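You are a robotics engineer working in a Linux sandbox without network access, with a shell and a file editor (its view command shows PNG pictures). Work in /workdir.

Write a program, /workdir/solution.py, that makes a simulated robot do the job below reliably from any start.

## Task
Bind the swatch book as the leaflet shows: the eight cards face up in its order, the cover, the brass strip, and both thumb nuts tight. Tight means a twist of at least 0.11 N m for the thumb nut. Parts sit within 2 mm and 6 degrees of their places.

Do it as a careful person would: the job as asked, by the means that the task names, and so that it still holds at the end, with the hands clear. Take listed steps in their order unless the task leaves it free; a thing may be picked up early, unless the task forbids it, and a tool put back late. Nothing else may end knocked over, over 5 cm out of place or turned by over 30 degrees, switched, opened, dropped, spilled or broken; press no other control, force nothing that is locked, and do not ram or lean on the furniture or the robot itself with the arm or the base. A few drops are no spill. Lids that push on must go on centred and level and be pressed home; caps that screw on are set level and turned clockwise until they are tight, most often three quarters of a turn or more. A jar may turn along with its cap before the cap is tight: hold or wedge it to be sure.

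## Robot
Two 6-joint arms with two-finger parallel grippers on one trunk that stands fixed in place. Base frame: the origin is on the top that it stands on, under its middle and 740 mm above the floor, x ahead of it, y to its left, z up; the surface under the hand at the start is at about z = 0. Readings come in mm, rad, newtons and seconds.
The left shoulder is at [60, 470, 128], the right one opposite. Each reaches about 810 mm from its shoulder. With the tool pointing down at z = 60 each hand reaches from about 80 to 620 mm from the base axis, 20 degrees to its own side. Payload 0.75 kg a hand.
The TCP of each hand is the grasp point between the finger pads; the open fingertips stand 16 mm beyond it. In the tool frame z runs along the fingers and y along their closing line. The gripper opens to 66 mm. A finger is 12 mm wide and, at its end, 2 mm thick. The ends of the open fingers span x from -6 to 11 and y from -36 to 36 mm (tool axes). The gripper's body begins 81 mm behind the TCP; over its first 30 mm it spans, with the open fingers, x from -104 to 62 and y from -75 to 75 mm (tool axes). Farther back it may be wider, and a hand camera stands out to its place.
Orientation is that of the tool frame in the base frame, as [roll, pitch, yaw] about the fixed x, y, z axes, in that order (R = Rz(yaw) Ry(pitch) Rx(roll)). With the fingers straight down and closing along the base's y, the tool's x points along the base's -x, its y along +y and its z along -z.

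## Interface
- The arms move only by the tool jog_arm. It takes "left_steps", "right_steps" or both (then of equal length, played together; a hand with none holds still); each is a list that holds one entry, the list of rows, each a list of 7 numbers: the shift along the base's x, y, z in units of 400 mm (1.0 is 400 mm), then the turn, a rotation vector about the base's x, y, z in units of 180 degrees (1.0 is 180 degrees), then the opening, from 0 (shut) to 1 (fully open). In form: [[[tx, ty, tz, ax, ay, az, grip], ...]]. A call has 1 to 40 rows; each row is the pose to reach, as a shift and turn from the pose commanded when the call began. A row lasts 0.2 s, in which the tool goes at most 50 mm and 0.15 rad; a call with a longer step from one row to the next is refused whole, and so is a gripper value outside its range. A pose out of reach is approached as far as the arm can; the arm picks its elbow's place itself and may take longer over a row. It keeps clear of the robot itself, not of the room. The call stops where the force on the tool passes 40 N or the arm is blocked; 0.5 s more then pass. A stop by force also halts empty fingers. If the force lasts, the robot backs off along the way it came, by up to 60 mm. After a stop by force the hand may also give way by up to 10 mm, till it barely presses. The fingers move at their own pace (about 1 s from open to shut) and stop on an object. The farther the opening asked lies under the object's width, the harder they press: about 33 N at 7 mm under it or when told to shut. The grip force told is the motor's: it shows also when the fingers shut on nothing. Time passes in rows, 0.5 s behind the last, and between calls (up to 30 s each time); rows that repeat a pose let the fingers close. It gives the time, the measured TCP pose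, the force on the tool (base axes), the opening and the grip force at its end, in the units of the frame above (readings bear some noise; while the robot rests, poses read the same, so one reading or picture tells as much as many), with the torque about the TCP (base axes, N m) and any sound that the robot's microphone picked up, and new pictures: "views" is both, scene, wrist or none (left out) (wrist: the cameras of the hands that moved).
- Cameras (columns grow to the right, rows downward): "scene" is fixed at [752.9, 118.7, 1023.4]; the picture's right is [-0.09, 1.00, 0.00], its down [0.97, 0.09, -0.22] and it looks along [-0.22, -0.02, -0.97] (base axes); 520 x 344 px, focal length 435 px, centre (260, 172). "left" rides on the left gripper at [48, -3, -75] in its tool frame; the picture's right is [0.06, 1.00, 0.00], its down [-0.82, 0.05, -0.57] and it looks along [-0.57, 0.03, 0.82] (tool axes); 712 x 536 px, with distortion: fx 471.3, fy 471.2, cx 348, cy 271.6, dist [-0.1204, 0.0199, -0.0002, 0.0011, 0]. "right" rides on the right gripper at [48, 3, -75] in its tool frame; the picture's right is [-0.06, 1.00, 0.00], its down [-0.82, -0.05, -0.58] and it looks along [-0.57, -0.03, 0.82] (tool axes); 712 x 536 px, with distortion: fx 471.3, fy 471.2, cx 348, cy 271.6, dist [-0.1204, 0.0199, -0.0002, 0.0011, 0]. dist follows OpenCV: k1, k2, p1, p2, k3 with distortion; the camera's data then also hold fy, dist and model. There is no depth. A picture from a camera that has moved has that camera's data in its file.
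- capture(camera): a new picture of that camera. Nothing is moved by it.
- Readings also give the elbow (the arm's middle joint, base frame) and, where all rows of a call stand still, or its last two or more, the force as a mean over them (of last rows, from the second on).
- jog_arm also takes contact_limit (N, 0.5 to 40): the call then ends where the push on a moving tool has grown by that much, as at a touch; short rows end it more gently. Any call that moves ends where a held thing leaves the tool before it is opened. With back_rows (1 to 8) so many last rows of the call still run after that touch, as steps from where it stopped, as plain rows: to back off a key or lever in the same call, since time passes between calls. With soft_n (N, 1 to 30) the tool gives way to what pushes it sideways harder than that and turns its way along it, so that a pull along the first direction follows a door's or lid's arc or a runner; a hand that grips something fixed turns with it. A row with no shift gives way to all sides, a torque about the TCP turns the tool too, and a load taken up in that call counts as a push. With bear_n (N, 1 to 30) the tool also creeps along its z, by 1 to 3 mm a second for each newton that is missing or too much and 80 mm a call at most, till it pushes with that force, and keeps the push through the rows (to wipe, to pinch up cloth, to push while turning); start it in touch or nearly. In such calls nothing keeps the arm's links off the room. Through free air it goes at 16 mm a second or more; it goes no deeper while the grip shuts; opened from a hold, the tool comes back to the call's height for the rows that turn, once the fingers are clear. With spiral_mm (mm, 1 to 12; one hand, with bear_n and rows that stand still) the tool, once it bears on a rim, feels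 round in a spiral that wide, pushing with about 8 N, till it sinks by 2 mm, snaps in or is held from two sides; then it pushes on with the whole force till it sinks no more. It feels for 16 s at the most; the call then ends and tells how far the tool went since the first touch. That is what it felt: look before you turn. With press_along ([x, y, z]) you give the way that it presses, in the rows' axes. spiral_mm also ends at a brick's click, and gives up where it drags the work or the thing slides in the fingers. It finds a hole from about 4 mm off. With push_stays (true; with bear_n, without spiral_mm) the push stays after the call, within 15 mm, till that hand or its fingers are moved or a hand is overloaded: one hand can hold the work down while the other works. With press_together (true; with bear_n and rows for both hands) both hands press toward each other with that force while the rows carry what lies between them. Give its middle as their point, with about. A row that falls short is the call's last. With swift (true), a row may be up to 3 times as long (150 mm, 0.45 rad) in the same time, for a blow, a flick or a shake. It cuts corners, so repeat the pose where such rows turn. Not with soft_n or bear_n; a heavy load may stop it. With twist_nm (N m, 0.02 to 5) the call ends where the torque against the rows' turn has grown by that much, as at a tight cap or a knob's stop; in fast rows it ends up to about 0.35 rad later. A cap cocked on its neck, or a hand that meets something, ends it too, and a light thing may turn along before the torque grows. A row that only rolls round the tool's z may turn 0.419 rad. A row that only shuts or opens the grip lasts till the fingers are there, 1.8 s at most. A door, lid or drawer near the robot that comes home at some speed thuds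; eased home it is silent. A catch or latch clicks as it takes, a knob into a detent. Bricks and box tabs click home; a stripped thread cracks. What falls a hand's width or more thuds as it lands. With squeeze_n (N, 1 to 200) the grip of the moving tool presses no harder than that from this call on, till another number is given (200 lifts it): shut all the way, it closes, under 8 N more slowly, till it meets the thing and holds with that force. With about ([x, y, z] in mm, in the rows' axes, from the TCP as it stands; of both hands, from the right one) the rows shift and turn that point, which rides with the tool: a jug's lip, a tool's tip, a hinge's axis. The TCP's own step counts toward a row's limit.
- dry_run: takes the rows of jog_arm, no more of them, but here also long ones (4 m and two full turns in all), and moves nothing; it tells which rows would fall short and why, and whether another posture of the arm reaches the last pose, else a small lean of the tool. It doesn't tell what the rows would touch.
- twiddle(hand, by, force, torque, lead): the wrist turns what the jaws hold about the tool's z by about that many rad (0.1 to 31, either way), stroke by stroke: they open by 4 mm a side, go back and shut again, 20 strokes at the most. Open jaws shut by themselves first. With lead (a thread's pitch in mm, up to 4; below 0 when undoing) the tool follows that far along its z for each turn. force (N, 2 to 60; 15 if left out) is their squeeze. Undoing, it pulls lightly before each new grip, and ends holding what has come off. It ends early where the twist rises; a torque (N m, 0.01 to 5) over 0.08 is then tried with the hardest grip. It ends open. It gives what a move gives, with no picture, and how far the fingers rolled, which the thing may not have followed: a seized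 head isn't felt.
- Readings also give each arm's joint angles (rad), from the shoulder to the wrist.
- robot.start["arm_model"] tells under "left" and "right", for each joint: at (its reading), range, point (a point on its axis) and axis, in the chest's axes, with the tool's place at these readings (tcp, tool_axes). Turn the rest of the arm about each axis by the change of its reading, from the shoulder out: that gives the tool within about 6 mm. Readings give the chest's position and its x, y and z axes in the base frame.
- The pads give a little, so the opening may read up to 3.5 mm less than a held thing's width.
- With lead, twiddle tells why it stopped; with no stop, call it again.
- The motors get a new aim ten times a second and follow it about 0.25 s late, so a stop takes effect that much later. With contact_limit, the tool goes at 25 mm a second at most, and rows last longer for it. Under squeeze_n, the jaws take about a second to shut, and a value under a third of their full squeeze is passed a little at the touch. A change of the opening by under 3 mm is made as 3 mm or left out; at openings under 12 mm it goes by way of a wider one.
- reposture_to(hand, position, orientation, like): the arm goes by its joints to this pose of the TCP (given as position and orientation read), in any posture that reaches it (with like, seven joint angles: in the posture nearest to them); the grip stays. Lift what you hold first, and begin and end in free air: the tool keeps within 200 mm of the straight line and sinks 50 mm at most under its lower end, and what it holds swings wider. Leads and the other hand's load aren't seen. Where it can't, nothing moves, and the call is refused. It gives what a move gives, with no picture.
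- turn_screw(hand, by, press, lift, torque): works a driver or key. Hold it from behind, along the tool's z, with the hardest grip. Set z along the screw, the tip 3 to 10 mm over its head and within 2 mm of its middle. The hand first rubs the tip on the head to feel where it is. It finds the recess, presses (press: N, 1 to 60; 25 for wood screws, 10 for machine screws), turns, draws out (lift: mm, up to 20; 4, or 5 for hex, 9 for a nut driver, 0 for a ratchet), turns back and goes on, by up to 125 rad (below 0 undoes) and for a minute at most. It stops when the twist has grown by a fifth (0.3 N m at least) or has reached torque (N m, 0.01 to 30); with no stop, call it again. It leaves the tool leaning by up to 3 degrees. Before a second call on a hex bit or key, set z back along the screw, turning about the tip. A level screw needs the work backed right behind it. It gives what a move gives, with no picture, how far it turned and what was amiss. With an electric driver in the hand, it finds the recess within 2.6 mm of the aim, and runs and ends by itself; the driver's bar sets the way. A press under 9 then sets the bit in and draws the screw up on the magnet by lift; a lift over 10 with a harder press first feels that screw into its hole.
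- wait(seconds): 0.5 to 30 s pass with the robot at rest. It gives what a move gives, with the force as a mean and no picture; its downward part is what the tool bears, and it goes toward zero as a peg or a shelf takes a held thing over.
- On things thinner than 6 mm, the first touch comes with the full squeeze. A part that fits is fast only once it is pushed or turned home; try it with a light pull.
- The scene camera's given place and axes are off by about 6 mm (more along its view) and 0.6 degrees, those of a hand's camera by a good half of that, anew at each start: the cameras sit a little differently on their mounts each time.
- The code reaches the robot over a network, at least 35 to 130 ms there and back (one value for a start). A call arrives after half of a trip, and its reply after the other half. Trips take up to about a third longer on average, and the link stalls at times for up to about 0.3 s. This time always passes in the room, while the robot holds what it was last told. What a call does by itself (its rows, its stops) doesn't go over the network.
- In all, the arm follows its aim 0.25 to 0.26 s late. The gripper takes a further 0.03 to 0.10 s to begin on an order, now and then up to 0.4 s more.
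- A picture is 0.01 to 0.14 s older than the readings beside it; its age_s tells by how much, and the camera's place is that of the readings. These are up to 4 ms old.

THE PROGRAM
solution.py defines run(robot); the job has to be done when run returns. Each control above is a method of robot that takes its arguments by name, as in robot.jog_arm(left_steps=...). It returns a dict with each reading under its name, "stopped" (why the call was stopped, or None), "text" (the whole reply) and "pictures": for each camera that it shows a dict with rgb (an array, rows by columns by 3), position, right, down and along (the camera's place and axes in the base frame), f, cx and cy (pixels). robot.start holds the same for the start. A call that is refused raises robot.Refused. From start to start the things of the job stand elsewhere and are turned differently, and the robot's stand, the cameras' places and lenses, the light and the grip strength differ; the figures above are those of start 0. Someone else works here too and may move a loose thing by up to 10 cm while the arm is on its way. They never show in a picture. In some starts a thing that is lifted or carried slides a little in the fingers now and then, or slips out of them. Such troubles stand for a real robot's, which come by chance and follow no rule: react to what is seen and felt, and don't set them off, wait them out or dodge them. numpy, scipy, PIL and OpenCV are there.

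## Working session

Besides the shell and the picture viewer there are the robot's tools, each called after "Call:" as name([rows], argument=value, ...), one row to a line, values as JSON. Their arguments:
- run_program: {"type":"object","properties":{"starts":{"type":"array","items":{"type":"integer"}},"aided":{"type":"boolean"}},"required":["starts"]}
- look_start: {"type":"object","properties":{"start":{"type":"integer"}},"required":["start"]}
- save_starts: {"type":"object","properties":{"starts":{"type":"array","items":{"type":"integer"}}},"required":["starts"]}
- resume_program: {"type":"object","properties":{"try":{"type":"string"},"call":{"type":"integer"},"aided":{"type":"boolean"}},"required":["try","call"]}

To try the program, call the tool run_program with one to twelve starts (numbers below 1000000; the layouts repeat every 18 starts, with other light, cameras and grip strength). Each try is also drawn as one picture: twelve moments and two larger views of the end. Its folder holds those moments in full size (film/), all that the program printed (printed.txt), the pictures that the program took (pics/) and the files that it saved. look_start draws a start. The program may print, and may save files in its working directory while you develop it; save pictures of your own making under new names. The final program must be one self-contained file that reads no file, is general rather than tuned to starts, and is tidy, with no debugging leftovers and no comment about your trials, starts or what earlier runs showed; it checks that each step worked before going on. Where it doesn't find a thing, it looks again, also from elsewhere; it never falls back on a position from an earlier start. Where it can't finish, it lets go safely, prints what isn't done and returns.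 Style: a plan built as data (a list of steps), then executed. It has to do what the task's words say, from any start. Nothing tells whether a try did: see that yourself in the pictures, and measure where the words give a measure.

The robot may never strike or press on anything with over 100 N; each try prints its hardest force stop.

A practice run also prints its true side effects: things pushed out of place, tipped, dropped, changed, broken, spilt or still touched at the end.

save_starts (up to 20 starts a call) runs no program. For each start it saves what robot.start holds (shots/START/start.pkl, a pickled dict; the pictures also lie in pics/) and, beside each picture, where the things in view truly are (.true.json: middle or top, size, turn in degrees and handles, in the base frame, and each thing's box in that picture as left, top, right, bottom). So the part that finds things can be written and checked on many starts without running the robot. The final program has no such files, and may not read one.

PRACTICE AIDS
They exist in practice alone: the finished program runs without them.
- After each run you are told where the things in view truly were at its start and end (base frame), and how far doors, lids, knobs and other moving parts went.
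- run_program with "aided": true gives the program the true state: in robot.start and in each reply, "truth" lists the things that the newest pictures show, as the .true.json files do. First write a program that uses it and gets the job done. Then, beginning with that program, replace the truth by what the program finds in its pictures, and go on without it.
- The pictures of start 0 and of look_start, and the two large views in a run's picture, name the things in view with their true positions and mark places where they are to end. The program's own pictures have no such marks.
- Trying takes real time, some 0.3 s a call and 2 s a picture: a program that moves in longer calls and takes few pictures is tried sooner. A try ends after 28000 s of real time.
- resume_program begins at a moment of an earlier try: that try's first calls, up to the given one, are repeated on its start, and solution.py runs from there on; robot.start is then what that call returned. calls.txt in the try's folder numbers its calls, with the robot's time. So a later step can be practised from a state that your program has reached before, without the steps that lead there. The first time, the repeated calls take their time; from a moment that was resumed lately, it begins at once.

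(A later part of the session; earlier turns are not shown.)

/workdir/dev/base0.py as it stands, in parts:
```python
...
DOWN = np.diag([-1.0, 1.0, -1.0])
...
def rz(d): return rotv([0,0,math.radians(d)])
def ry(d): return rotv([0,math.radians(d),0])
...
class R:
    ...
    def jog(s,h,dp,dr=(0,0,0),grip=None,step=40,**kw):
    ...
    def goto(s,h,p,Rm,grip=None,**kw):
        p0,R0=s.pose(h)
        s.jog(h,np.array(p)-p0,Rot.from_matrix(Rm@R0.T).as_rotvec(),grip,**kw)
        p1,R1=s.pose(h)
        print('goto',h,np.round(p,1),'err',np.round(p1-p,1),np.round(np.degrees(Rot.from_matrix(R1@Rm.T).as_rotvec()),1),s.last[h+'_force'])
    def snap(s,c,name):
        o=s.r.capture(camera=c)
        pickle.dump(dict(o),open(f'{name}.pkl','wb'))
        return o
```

Call:
run_program(starts=[0], aided=true)

```text
start 0: the program ran to its end; ended at 32 s after 36 calls; force stops 0; side effects: none; picture: runs/003_start0/film.png
truly, at the start (base frame, mm): black swatch card middle [380.0, -88.0, 18.0], turned 0.0 degrees; purple swatch card middle [540.0, 375.0, 18.0], turned 180.0 degrees; blue swatch card middle [380.0, -175.0, 18.0], turned 180.0 degrees; green swatch card middle [540.0, 288.0, 18.0], turned 0.0 degrees; yellow swatch card middle [540.0, -175.0, 18.0], turned 180.0 degrees; orange swatch card middle [380.0, 375.0, 18.0], turned 180.0 degrees; red swatch card middle [380.0, 288.0, 18.0], turned 0.0 degrees; pink swatch card middle [540.0, -88.0, 18.0], turned 180.0 degrees; swatch book cover middle [495.0, 100.0, 19.0], turned 90.0 degrees; brass strip middle [568.0, 100.0, 19.0], turned 90.0 degrees; thumb nut middle [315.0, -23.0, 16.0], turned -88.0 degrees; thumb nut middle [356.0, 217.0, 16.0], turned 23.0 degrees; swatch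 book leaflet middle [178.0, 74.0, 133.0], turned 93.0 degrees; swatch book back middle [385.0, 100.0, 32.0], turned 90.0 degrees; swatch work board middle [460.0, 100.0, 9.0], turned 90.0 degrees
truly, at the end (base frame, mm): black swatch card middle [380.0, -88.0, 18.0], turned 0.0 degrees; purple swatch card middle [540.0, 375.0, 18.0], turned 180.0 degrees; blue swatch card middle [380.0, -175.0, 18.0], turned 180.0 degrees; green swatch card middle [540.0, 288.0, 18.0], turned 0.0 degrees; yellow swatch card middle [540.0, -175.0, 18.0], turned 180.0 degrees; orange swatch card middle [380.0, 375.0, 18.0], turned 180.0 degrees; red swatch card middle [380.0, 288.0, 18.0], turned 0.0 degrees; pink swatch card middle [540.0, -88.0, 18.0], turned 180.0 degrees; swatch book cover middle [495.0, 100.0, 19.0], turned 90.0 degrees; brass strip middle [568.0, 100.0, 19.0], turned 90.0 degrees; thumb nut middle [315.0, -23.0, 16.0], turned -88.0 degrees; thumb nut middle [356.0, 217.0, 16.0], turned 23.0 degrees; swatch book back middle [385.0, 100.0, 32.0], turned 90.0 degrees; swatch book leaflet middle [178.0, 74.0, 133.0], turned 93.0 degrees; swatch work board middle [460.0, 100.0, 9.0], turned 90.0 degrees
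goto right [ 330 -250  220] err [0.1 1.1 2.5] [ 0.2  0.2 -0.1] [7.7, 8.5, 3.5]
clock: 2.0
left_position: [278.0, 220.2, 322.4]
left_orientation: [3.126, -0.014, 3.14]
left_force: [-0.7, -0.9, -0.2]
left_wrist_torque: [-0.02, -0.06, 0.1]
left_width: 66.1
left_grip_force: 0.0
left_joint angles: [0.853, -0.031, 0.0, 1.29, 0.0, 1.904, 0.85]
left_elbow: [93.0, 432.1, 430.1]
right_position: [330.1, -248.9, 222.5]
right_orientation: [3.138, -0.004, 3.14]
right_force: [7.7, 8.5, 3.5]
right_wrist_torque: [-0.13, 0.07, -0.17]
right_width: 66.1
right_grip_force: 0.1
right_joint angles: [0.682, -0.035, 0.0, 1.63, 0.005, 1.545, 0.682]
right_elbow: [97.9, -439.0, 430.0]
right joints allow a turn about the tool's z of: [2.269, -3.665]
chest position: [0.1, 0.0, 127.9]
chest axes: [[1.0, 0.0, 0.0], [0.0, 1.0, 0.0], [0.0, 0.0, 1.0]]
goto left [380 288 200] err [-4.8 -0.2  5.7] [-0.4 -0.4  0.2] [1.3, -2.3, 4.6]
dict_keys(['stopped', 'text', 'taken', 'truth', 'pictures'])
taken
goto left [380 288 100] err [1.9 1.9 0.7] [-0.2 -0.1  0.1] [1.2, -2.2, 3.9]
goto left [380 288  50] err [ 2.6  1.9 -1.7] [-0.   0.2  0. ] [2.1, -0.5, 3.7]
goto left [400 200 130] err [-2.6  0.3 -7.2] [ 0.6  0.9 -0.6] [-8.0, 7.8, -2.4]
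goto left [385 100  90] err [ 1.3  2.3 -1.2] [-0.1  1.8  1.2] [-10.2, 11.8, -1.9]
goto left [385 100  90] err [-2.2 -4.4 -6. ] [ 0.6  0.1 -0.7] [9.1, -10.5, -1.3]
goto left [385 100  90] err [1.8 1.6 5.6] [-1.   0.2 -0.9] [-10.2, 16.3, -1.7]
goto left [385 100  90] err [-1.4 -3.  -7.9] [ 2.9  0.4 -0.3] [11.1, -13.3, -0.7]
goto left [480 120  70] err [-1.6  4.7  7.8] [-0.5 -0.1  1.2] [-14.4, 11.9, -1.6]
goto left [356 217  70] err [ 7.  -1.3 -0.7] [-0.4  0.1  0.2] [8.6, -7.4, -1.2]
52.9 0.1
33.0 0.0
19.9 0.1
0.0 25.4
66.1 0.0
goto left [360 150 200] err [-0.6  0.5  1.2] [ 2.2 -0.2 -0.4] [-8.3, 10.4, -4.6]
goto left [330 120 200] err [20.4 18.6  1.6] [  2.3   1.2 -53.3] [-7.1, 10.5, -6.0]
[0.864, 0.307, 0.0, 1.248, -0.026, 1.62, 3.056]
goto left [310 110 200] err [40.3 28.6  1.7] [ -5.  -12.6 -53.2] [-6.9, 8.5, -4.2]
```

```bash
cd /workdir; ls runs/003_start0 runs/003_start0/*/; cat runs/003_start0/calls.txt | head -8 | cut -c1-300
```

```text
runs/003_start0:
a0.pkl
a1.pkl
a2.pkl
a3.pkl
a4.pkl
a5.pkl
a6.pkl
a7.pkl
a8.pkl
b0.pkl
b1.pkl
calls.txt
film
film.png
g0.pkl
g10.pkl
g3.pkl
g5.pkl
g8.pkl
pics
printed.txt
s.pkl
solution.py

runs/003_start0/film/:
00_0s.png
01_6s.png
02_6s.png
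03_12s.png
04_17s.png
05_17s.png
06_22s.png
07_22s.png
08_29s.png
09_32s.png
10_32s.png
11_32s.png

runs/003_start0/pics/:
000_left.json
000_left.png
000_right.json
000_right.png
000_scene.json
000_scene.png
003_left.json
003_left.png
005_left.json
005_left.png
008_left.json
008_left.png
011_left.json
011_left.png
014_left.json
014_left.png
016_left.json
016_left.png
019_left.json
019_left.png
021_left.json
021_left.png
023_left.json
023_left.png
025_left.json
025_left.png
027_left.json
027_left.png
030_left.json
030_left.png
032_left.json
032_left.png
034_left.json
034_left.png
038_left.json
038_left.png
040_left.json
040_left.png
041_scene.json
041_scene.png
1 2.0 s jog_arm
2 3.6 s jog_arm
3 3.6 s capture
4 4.8 s jog_arm
5 4.9 s capture
6 5.8 s jog_arm
7 5.9 s capture
8 7.3 s jog_arm
```

```bash
cd /workdir; cat > dev/mont.py <<'EOF'
import sys,cv2,numpy as np
def mont(ims,cols,out,scale=1.0):
    ims=[cv2.imread(i) if isinstance(i,str) else i for i in ims]
    h=max(i.shape[0] for i in ims); w=max(i.shape[1] for i in ims)
    ims=[cv2.copyMakeBorder(i,0,h-i.shape[0],0,w-i.shape[1],0) for i in ims]
    while len(ims)%cols: ims.append(np.zeros_like(ims[0]))
    m=np.vstack([np.hstack(ims[i:i+cols]) for i in range(0,len(ims),cols)])
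    if scale!=1: m=cv2.resize(m,None,fx=scale,fy=scale,interpolation=cv2.INTER_AREA if scale<1 else cv2.INTER_CUBIC)
    cv2.imwrite(out,m)
if __name__=='__main__':
    mont(sys.argv[4:],int(sys.argv[2]),sys.argv[1],float(sys.argv[3]))
EOF
P=runs/003_start0/pics; python3 dev/mont.py pics/m1.png 2 1 $P/003_left.png $P/005_left.png $P/008_left.png $P/011_left.png;  python3 dev/mont.py pics/m2.png 2 1 $P/014_left.png $P/016_left.png $P/019_left.png $P/021_left.png; python3 dev/mont.py pics/m3.png 2 1 $P/023_left.png $P/030_left.png $P/032_left.png $P/040_left.png
```

```text
(no output)
```

View /workdir/pics/m1.png

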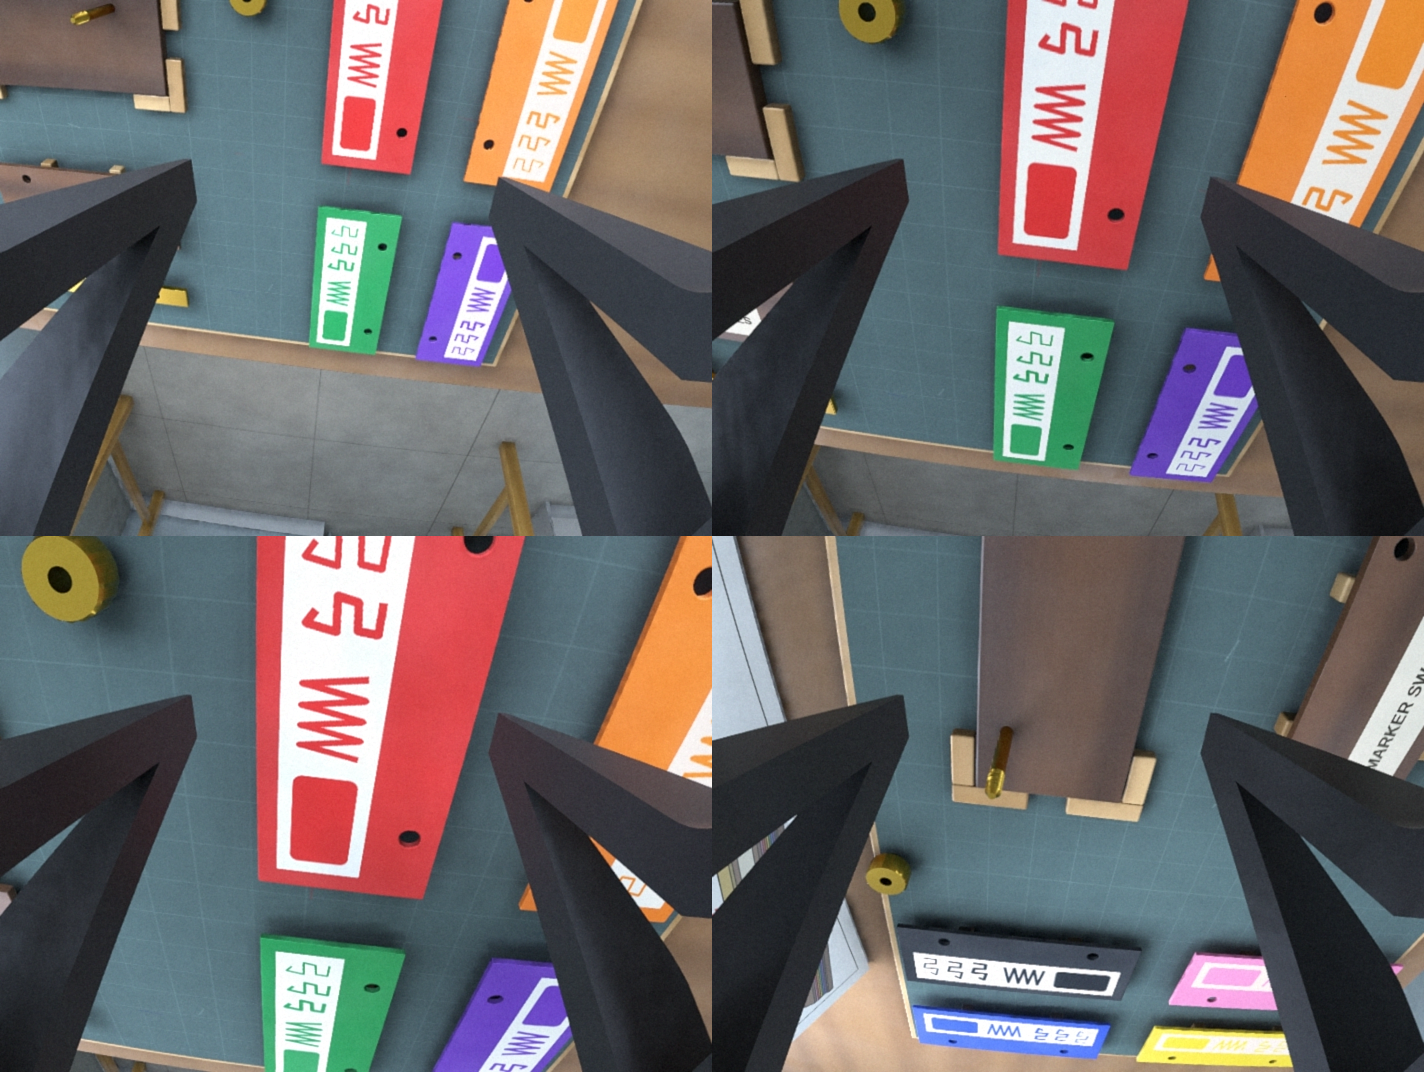

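View /workdir/pics/m2.png

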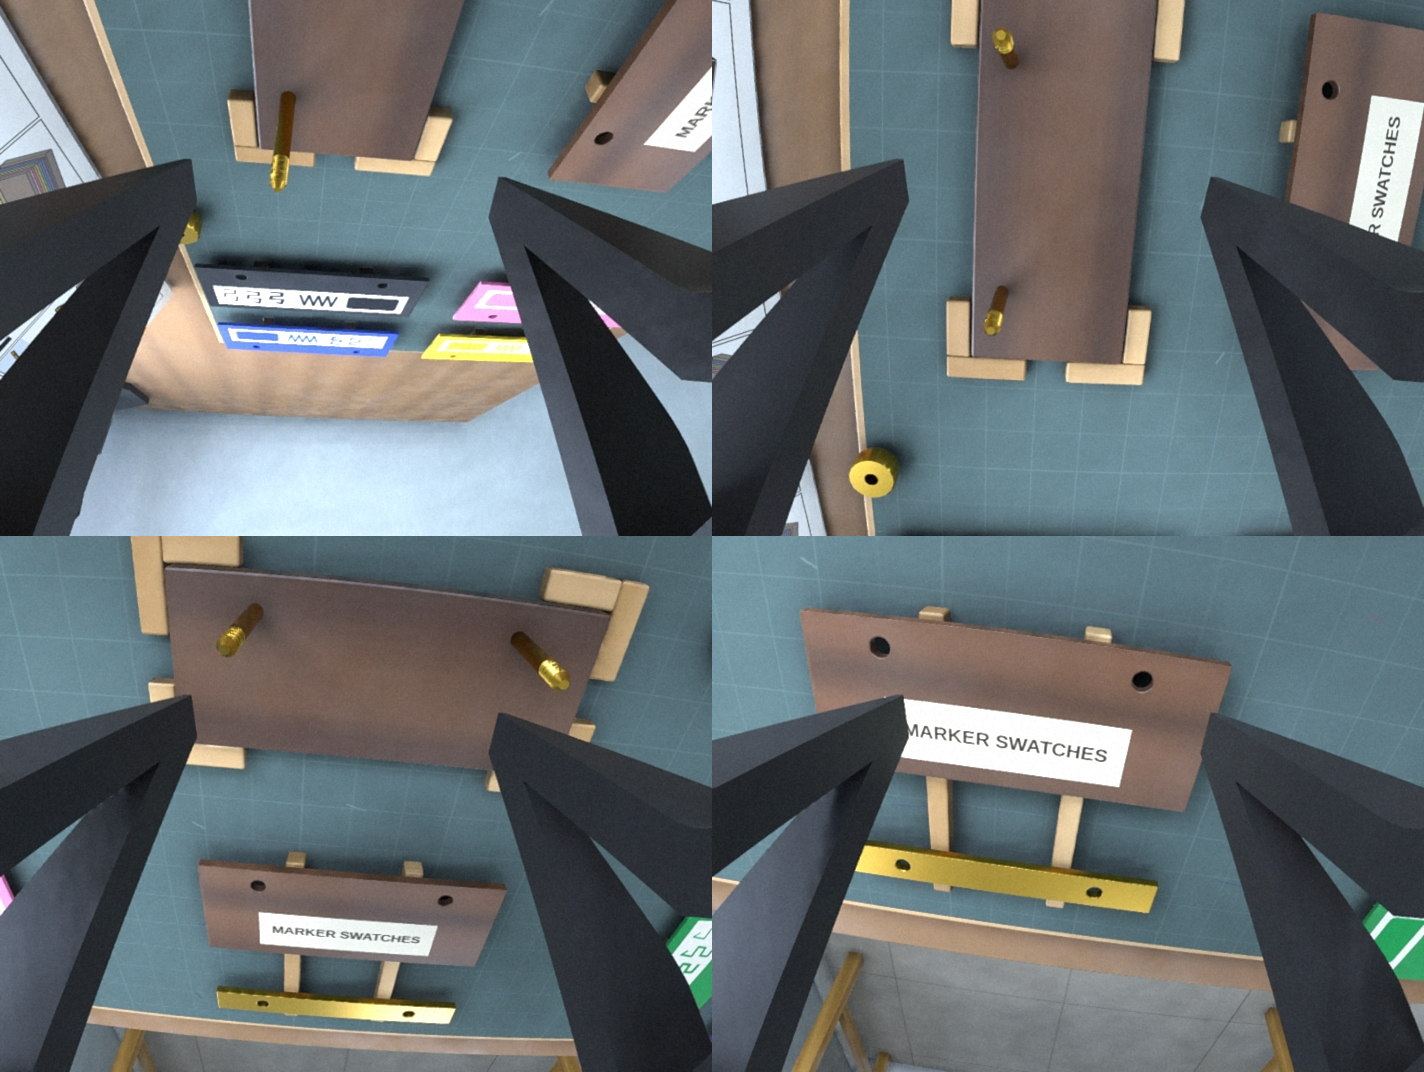

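View /workdir/pics/m3.png

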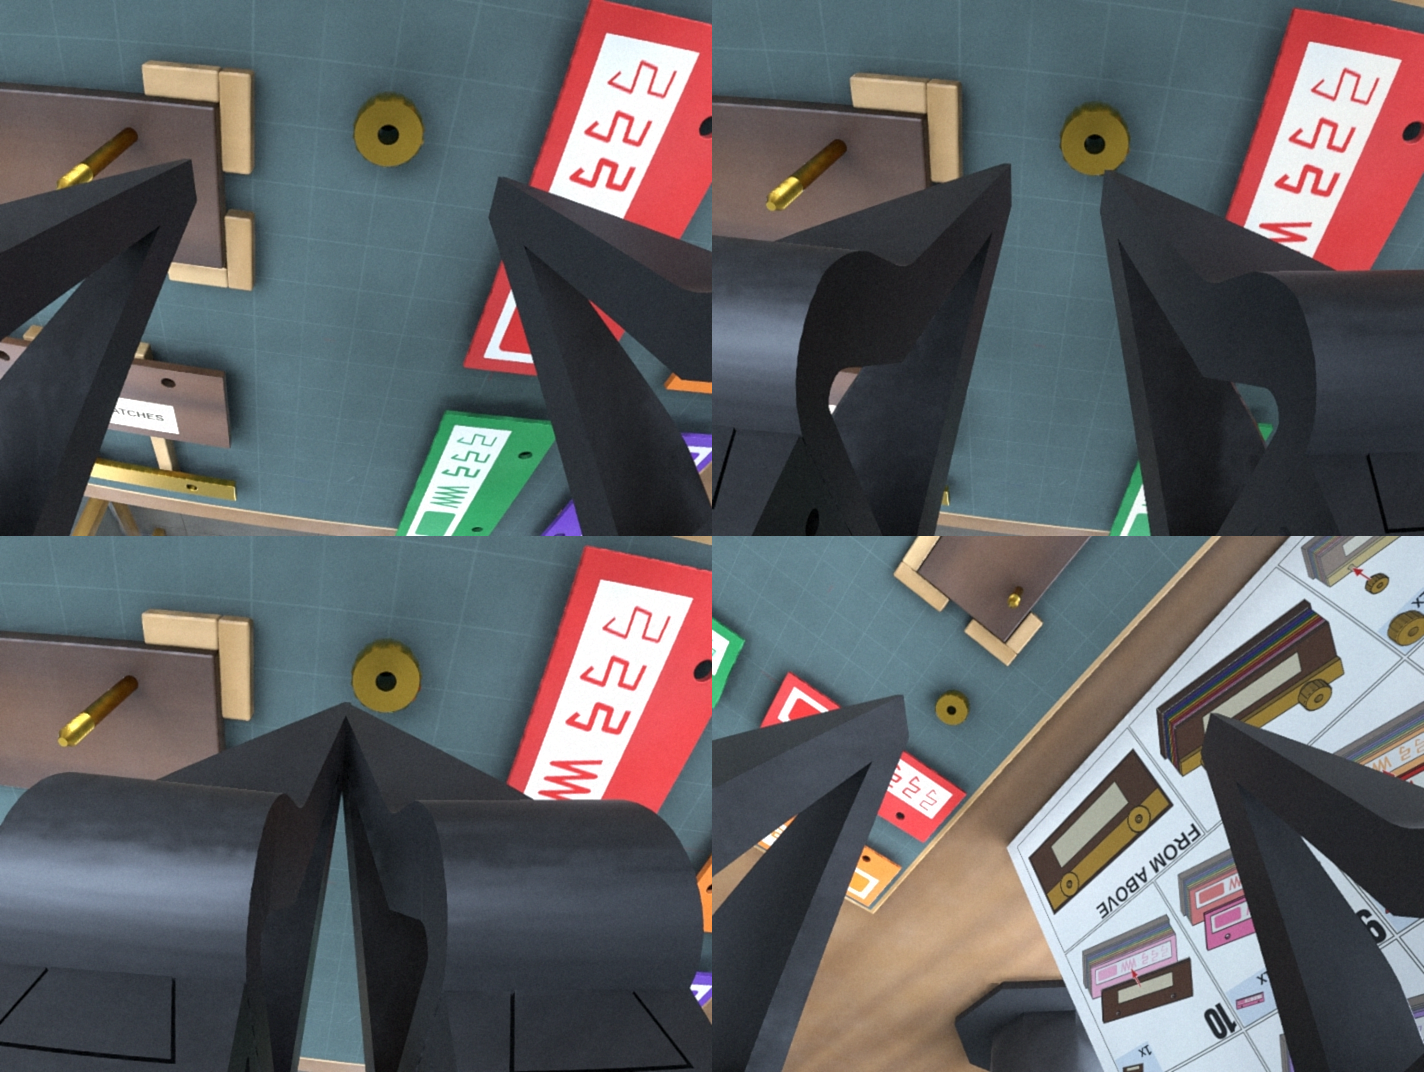

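```bash
cd /workdir; cat > dev/e2.py <<'EOF'
def run(robot):
    r=R(robot)
    r.goto('right',[330,-250,220],DOWN)
    r.goto('left',[400,150,230],rz(-90)@DOWN)
    r.goto('left',[380,90,230],rz(-179)@DOWN@ry(-10)); r.snap('left','b0'); print(r.last['left_joint angles'])
    r.goto('left',[330,90,260],rz(-179)@DOWN@ry(-20)); r.snap('left','b1')
    r.goto('left',[300,150,300],rz(-179)@DOWN@ry(-20)); r.snap('left','b2')
    r.goto('left',[400,150,230],rz(-90)@DOWN)
    r.goto('left',[385,160,75],rz(-90)@DOWN@ry(-35)); r.snap('left','c0')
    r.goto('left',[366,130,70],rz(-90)@DOWN@ry(-20)); r.snap('left','c1')
    r.goto('left',[366,140,78],rz(-90)@DOWN@ry(20)); r.snap('left','c2')
    r.goto('left',[400,200,120],DOWN)
    r.goto('left',[440,288,45],DOWN@ry(-35)); r.snap('left','c3')
    r.goto('left',[356,217,45],DOWN@ry(-35)); r.snap('left','c4')
    r.goto('left',[400,200,120],DOWN)
    r.goto('left',[500,120,70],rz(-90)@DOWN@ry(-30)); r.snap('left','c5')
    r.goto('left',[560,120,70],rz(-90)@DOWN@ry(-35)); r.snap('left','c6')
    r.goto('left',[500,120,120],rz(-90)@DOWN@ry(-30))
    r.goto('left',[380,288,150],DOWN@ry(25)); r.snap('left','c7')
    r.goto('left',[380,288,70],DOWN@ry(25)); r.snap('left','c8')
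    r.goto('left',[380,330,200],DOWN@ry(-30))
    for g in (1.0,0.8,0.6,0.4,0.25,0.0,1.0):
        r.jog('left',[0,0,0],grip=g); r.snap('left',f'g{int(g*10)}'); print(r.last['left_width'],r.last['left_grip_force'])
EOF
cat dev/base0.py dev/e2.py > solution.py
```

```text
(no output)
```

Call:
run_program(starts=[0])

```text
start 0: the program ran to its end; ended at 45 s after 45 calls; force stops 0; side effects: none; picture: runs/004_start0/film.png
truly, at the start (base frame, mm): black swatch card middle [380.0, -88.0, 18.0], turned 0.0 degrees; purple swatch card middle [540.0, 375.0, 18.0], turned 180.0 degrees; blue swatch card middle [380.0, -175.0, 18.0], turned 180.0 degrees; green swatch card middle [540.0, 288.0, 18.0], turned 0.0 degrees; yellow swatch card middle [540.0, -175.0, 18.0], turned 180.0 degrees; orange swatch card middle [380.0, 375.0, 18.0], turned 180.0 degrees; red swatch card middle [380.0, 288.0, 18.0], turned 0.0 degrees; pink swatch card middle [540.0, -88.0, 18.0], turned 180.0 degrees; swatch book cover middle [495.0, 100.0, 19.0], turned 90.0 degrees; brass strip middle [568.0, 100.0, 19.0], turned 90.0 degrees; thumb nut middle [315.0, -23.0, 16.0], turned -88.0 degrees; thumb nut middle [356.0, 217.0, 16.0], turned 23.0 degrees; swatch book leaflet middle [178.0, 74.0, 133.0], turned 93.0 degrees; swatch book back middle [385.0, 100.0, 32.0], turned 90.0 degrees; swatch work board middle [460.0, 100.0, 9.0], turned 90.0 degrees
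truly, at the end (base frame, mm): black swatch card middle [380.0, -88.0, 18.0], turned 0.0 degrees; purple swatch card middle [540.0, 375.0, 18.0], turned 180.0 degrees; blue swatch card middle [380.0, -175.0, 18.0], turned 180.0 degrees; green swatch card middle [540.0, 288.0, 18.0], turned 0.0 degrees; yellow swatch card middle [540.0, -175.0, 18.0], turned 180.0 degrees; orange swatch card middle [380.0, 375.0, 18.0], turned 180.0 degrees; red swatch card middle [380.0, 288.0, 18.0], turned 0.0 degrees; pink swatch card middle [540.0, -88.0, 18.0], turned 180.0 degrees; swatch book cover middle [495.0, 100.0, 19.0], turned 90.0 degrees; brass strip middle [568.0, 100.0, 19.0], turned 90.0 degrees; thumb nut middle [315.0, -23.0, 16.0], turned -88.0 degrees; thumb nut middle [356.0, 217.0, 16.0], turned 23.0 degrees; swatch book back middle [385.0, 100.0, 32.0], turned 90.0 degrees; swatch work board middle [460.0, 100.0, 9.0], turned 90.0 degrees; swatch book leaflet middle [178.0, 74.0, 133.0], turned 93.0 degrees
goto right [ 330 -250  220] err [-0.5  0.6  2.3] [ 0.3  0.2 -0.1] [7.7, 8.3, 3.4]
goto left [400 150 230] err [-3.5  1.6 -2.8] [0.5 2.  0.3] [-10.1, 7.7, -5.2]
goto left [380  90 230] err [ 4.5  1.7 -2.8] [0.5 2.4 0.4] [-9.2, 9.5, -4.8]
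[0.801, 0.801, 0.0, 0.328, 0.182, 2.159, -2.225]
goto left [330  90 260] err [ 4.5 -4.7 -7.2] [-0.3 -0.4 -0.2] [13.5, -14.7, 7.1]
goto left [300 150 300] err [-2.5 -2.9  7.4] [-0.3  0.1  0. ] [4.1, -4.7, 1.1]
goto left [400 150 230] err [-6.4  4.6  2.8] [ 1.7  0.1 -1.1] [-10.3, 9.2, -7.0]
goto left [385 160  75] err [-1.8  0.3  6.1] [-0.3 -0.2  0.7] [1.0, -2.6, 4.3]
goto left [366 130  70] err [-0.6  4.1 -5.7] [-0.1  0.5  0.4] [-6.7, 7.8, 0.3]
goto left [366 140  78] err [ 2.6  0.1 -0.3] [ 0.1  0.3 -0.5] [-7.5, 11.0, -1.5]
goto left [400 200 120] err [ 1.  -4.7 -4.6] [ 2.4  0.7 -0.7] [11.0, -9.1, 1.1]
goto left [440 288  45] err [-0.5  0.9  3.3] [-1.   0.3  0.1] [7.3, -5.6, -2.1]
goto left [356 217  45] err [1.8 4.4 1.3] [ 0.5 -0.5 -0.3] [-1.5, 2.5, -1.6]
goto left [400 200 120] err [-3.1 -2.  -0.6] [ 0.3 -0.2  1. ] [-9.4, 6.6, -3.1]
goto left [500 120  70] err [-2.9 -0.4 -3.2] [ 0.4  2.4 -0.5] [-13.4, 6.7, -0.4]
goto left [560 120  70] err [ 1.3  2.6 -2.1] [ 0.1  0.  -0. ] [-16.4, 7.3, 1.1]
goto left [500 120 120] err [ 6.8 -4.4 -7. ] [-0.2 -0.  -0.3] [13.5, -7.7, -0.9]
goto left [380 288 150] err [-1.8 -1.6  9.3] [ 1.2  0.1 -1.8] [12.0, -5.9, 1.1]
goto left [380 288  70] err [-2.6 -0.4  9.5] [ 0.2 -0.9  0.3] [1.8, -1.6, 3.3]
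goto left [380 330 200] err [ 1.9  2.8 -5.1] [-0.3  1.3 -0.1] [7.4, -4.0, 3.8]
66.1 0.1
52.9 0.1
40.0 0.0
26.0 0.0
17.1 0.0
0.0 26.1
65.8 0.1
```

```bash
cd /workdir; python3 - <<'EOF'
import pickle,sys
sys.path.insert(0,'dev')
from mont import mont
def L(n): return pickle.load(open(f'runs/004_start0/{n}.pkl','rb'))['pictures']['left']['rgb'][:,:,::-1]
mont([L(n)[::-1,::-1] for n in ['b0','b1','b2']]+[L('c3')],2,'pics/m1.png')
mont([L(n) for n in ['c0','c1','c2','c4']],2,'pics/m2.png')
mont([L(n) for n in ['c5','c6','c7','c8']],2,'pics/m3.png')
EOF
```

```text
(no output)
```

View /workdir/pics/m1.png

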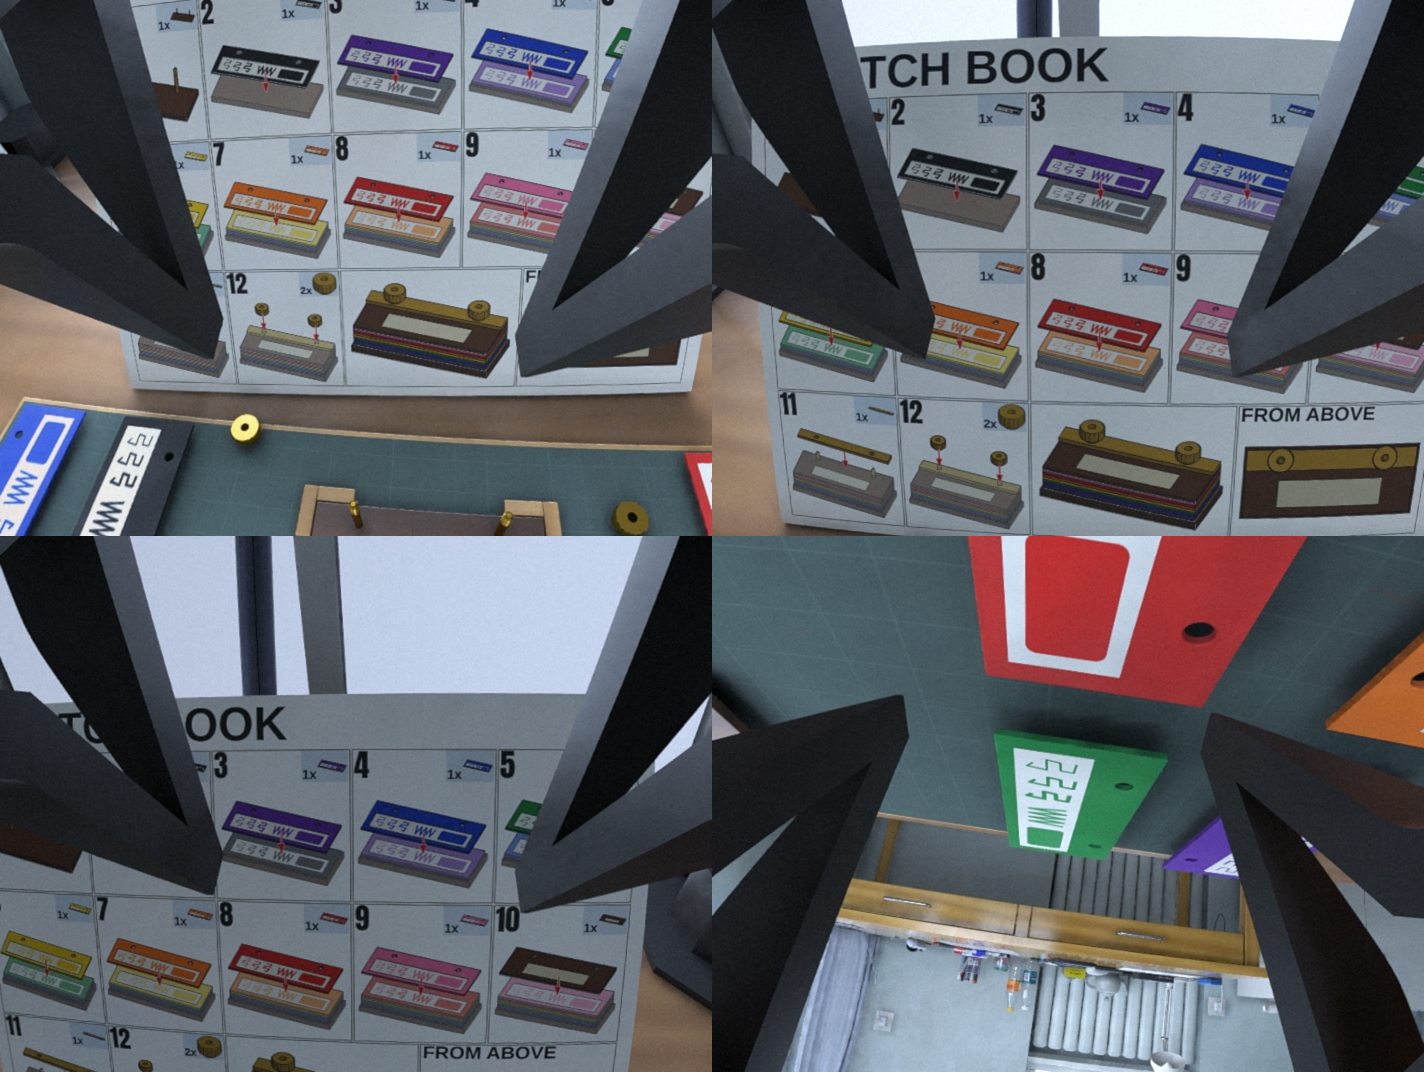

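View /workdir/pics/m2.png

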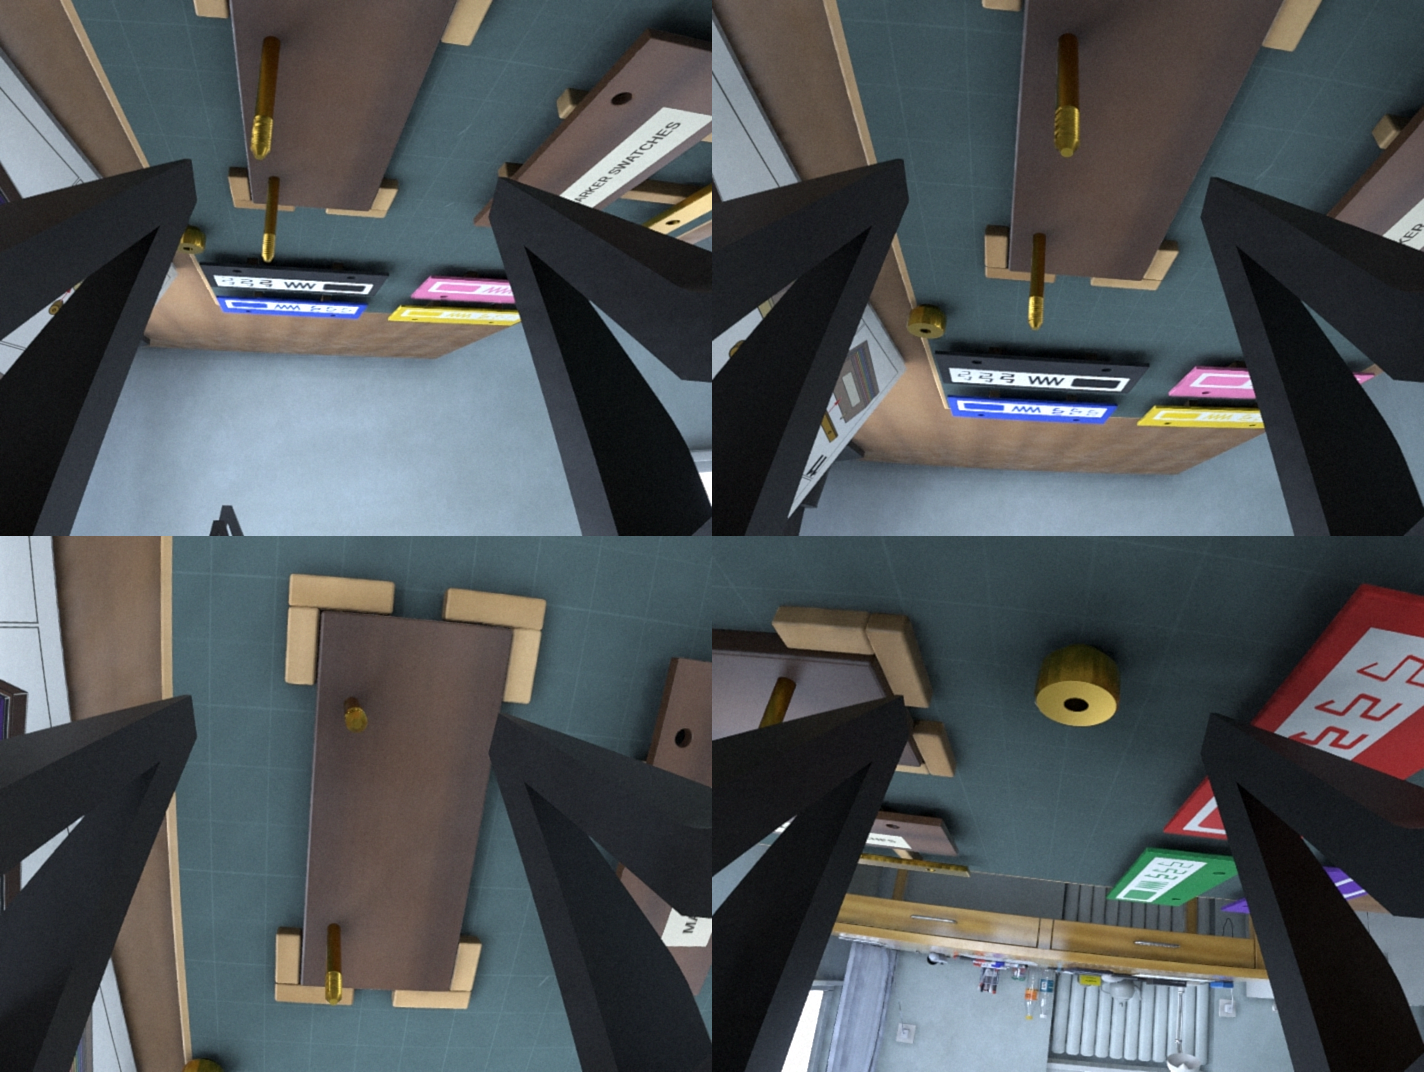

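View /workdir/pics/m3.png

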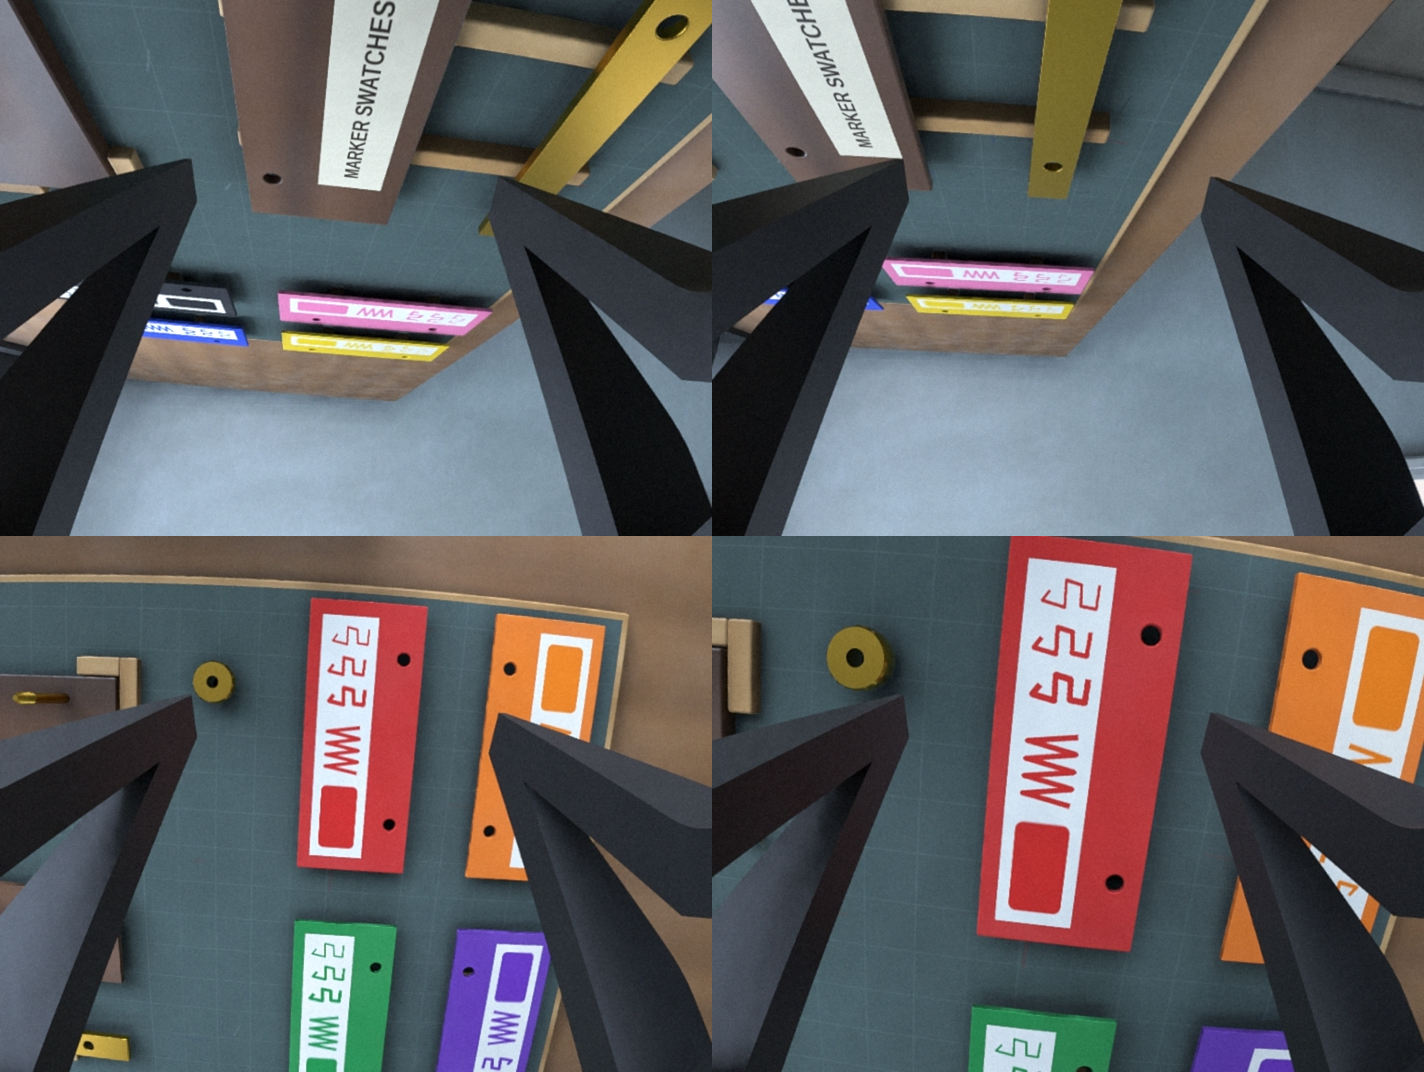

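```bash
cd /workdir; cat > dev/geo.py <<'EOF'
import pickle,sys,math,numpy as np,cv2
from scipy.spatial.transform import Rotation as Rot
from scipy.optimize import least_squares
sys.path.insert(0,'/workdir/dev')
from mont import mont
def load(run,n,c='left'): return pickle.load(open(f'/workdir/runs/{run}/{n}.pkl','rb'))['pictures'][c]
def camT(p):
    R=np.column_stack([p['right'],p['down'],p['along']]); U,_,V=np.linalg.svd(R); T=np.eye(4); T[:3,:3]=U@V; T[:3,3]=p['position']; return T
def proj(p,T,P):
    Q=(np.asarray(P,float)-T[:3,3])@T[:3,:3]; z=np.maximum(Q[...,2],1e-3); x=Q[...,0]/z; y=Q[...,1]/z
    k1,k2,p1,p2,k3=p.get('dist',np.zeros(5)); r=x*x+y*y; s=1+k1*r+k2*r*r
    return np.stack([p['f']*(x*s+2*p1*x*y+p2*(r+2*x*x))+p['cx'],p.get('fy',p['f'])*(y*s+p1*(r+2*y*y)+2*p2*x*y)+p['cy']],-1)
def upd(T,d):
    D=np.eye(4); D[:3,:3]=Rot.from_rotvec(d[:3]).as_matrix(); D[:3,3]=d[3:]; return T@D
def pnp(p,P,uv):
    T0=camT(p); r=least_squares(lambda d:(proj(p,upd(T0,d),P)-uv).ravel(),np.zeros(6),x_scale=[.01]*3+[1]*3)
    print('pnp',np.round(np.degrees(r.x[:3]),2),np.round(r.x[3:],1),'rms',np.sqrt(np.mean(r.fun**2)).round(2)); return upd(T0,r.x)
def ortho(p,T,x0,x1,y0,y1,z,s,tick=10):
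    X,Y=np.meshgrid(np.arange(x0,x1,1/s),np.arange(y0,y1,1/s),indexing='ij')
    uv=proj(p,T,np.stack([X,Y,X*0+z],-1)).astype(np.float32)
    im=cv2.remap(np.ascontiguousarray(p['rgb'][:,:,::-1]),uv[...,0],uv[...,1],cv2.INTER_CUBIC)
    if tick:
      for x in range(int(math.ceil(x0/tick))*tick,int(x1),tick):
        v=int(round((x-x0)*s)); cv2.line(im,(0,v),(8,v),(0,255,255)); cv2.putText(im,str(x),(10,v+4),0,.35,(0,255,255))
      for y in range(int(math.ceil(y0/tick))*tick,int(y1),tick):
        u=int(round((y-y0)*s)); cv2.line(im,(u,0),(u,8),(0,255,255)); cv2.putText(im,str(y),(u-10,20),0,.35,(0,255,255))
    return im
EOF
python3 - <<'EOF'
import sys; sys.path.insert(0,'dev')
from geo import *
p=load('004_start0','c7')
z=19.4
P=np.array([[315,261,z],[315,315,z],[445,315,z],[445,261,z],[475,261,z],[475,315,z],[315,348,z],[315,402,z],[445,348,z],[475,348,z]])
uv=np.array([[311,599],[428,607],[404,873],[297,866],[295,922],[396,926],[497,614],[604,625],[467,877],[457,931]])-[0,536]
T=pnp(p,P,uv)
a=ortho(p,T,295,470,140,430,9,4)
a=np.clip((a.astype(float)-50)*2.5,0,255).astype(np.uint8)
b=ortho(p,T,305,455,250,410,z,7)
cv2.imwrite('pics/m1.png',a); cv2.imwrite('pics/m2.png',b)
EOF
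```

```text
pnp [-1.72 -1.76 -3.05] [-1.3 -0.8 -1.1] rms 0.84
```

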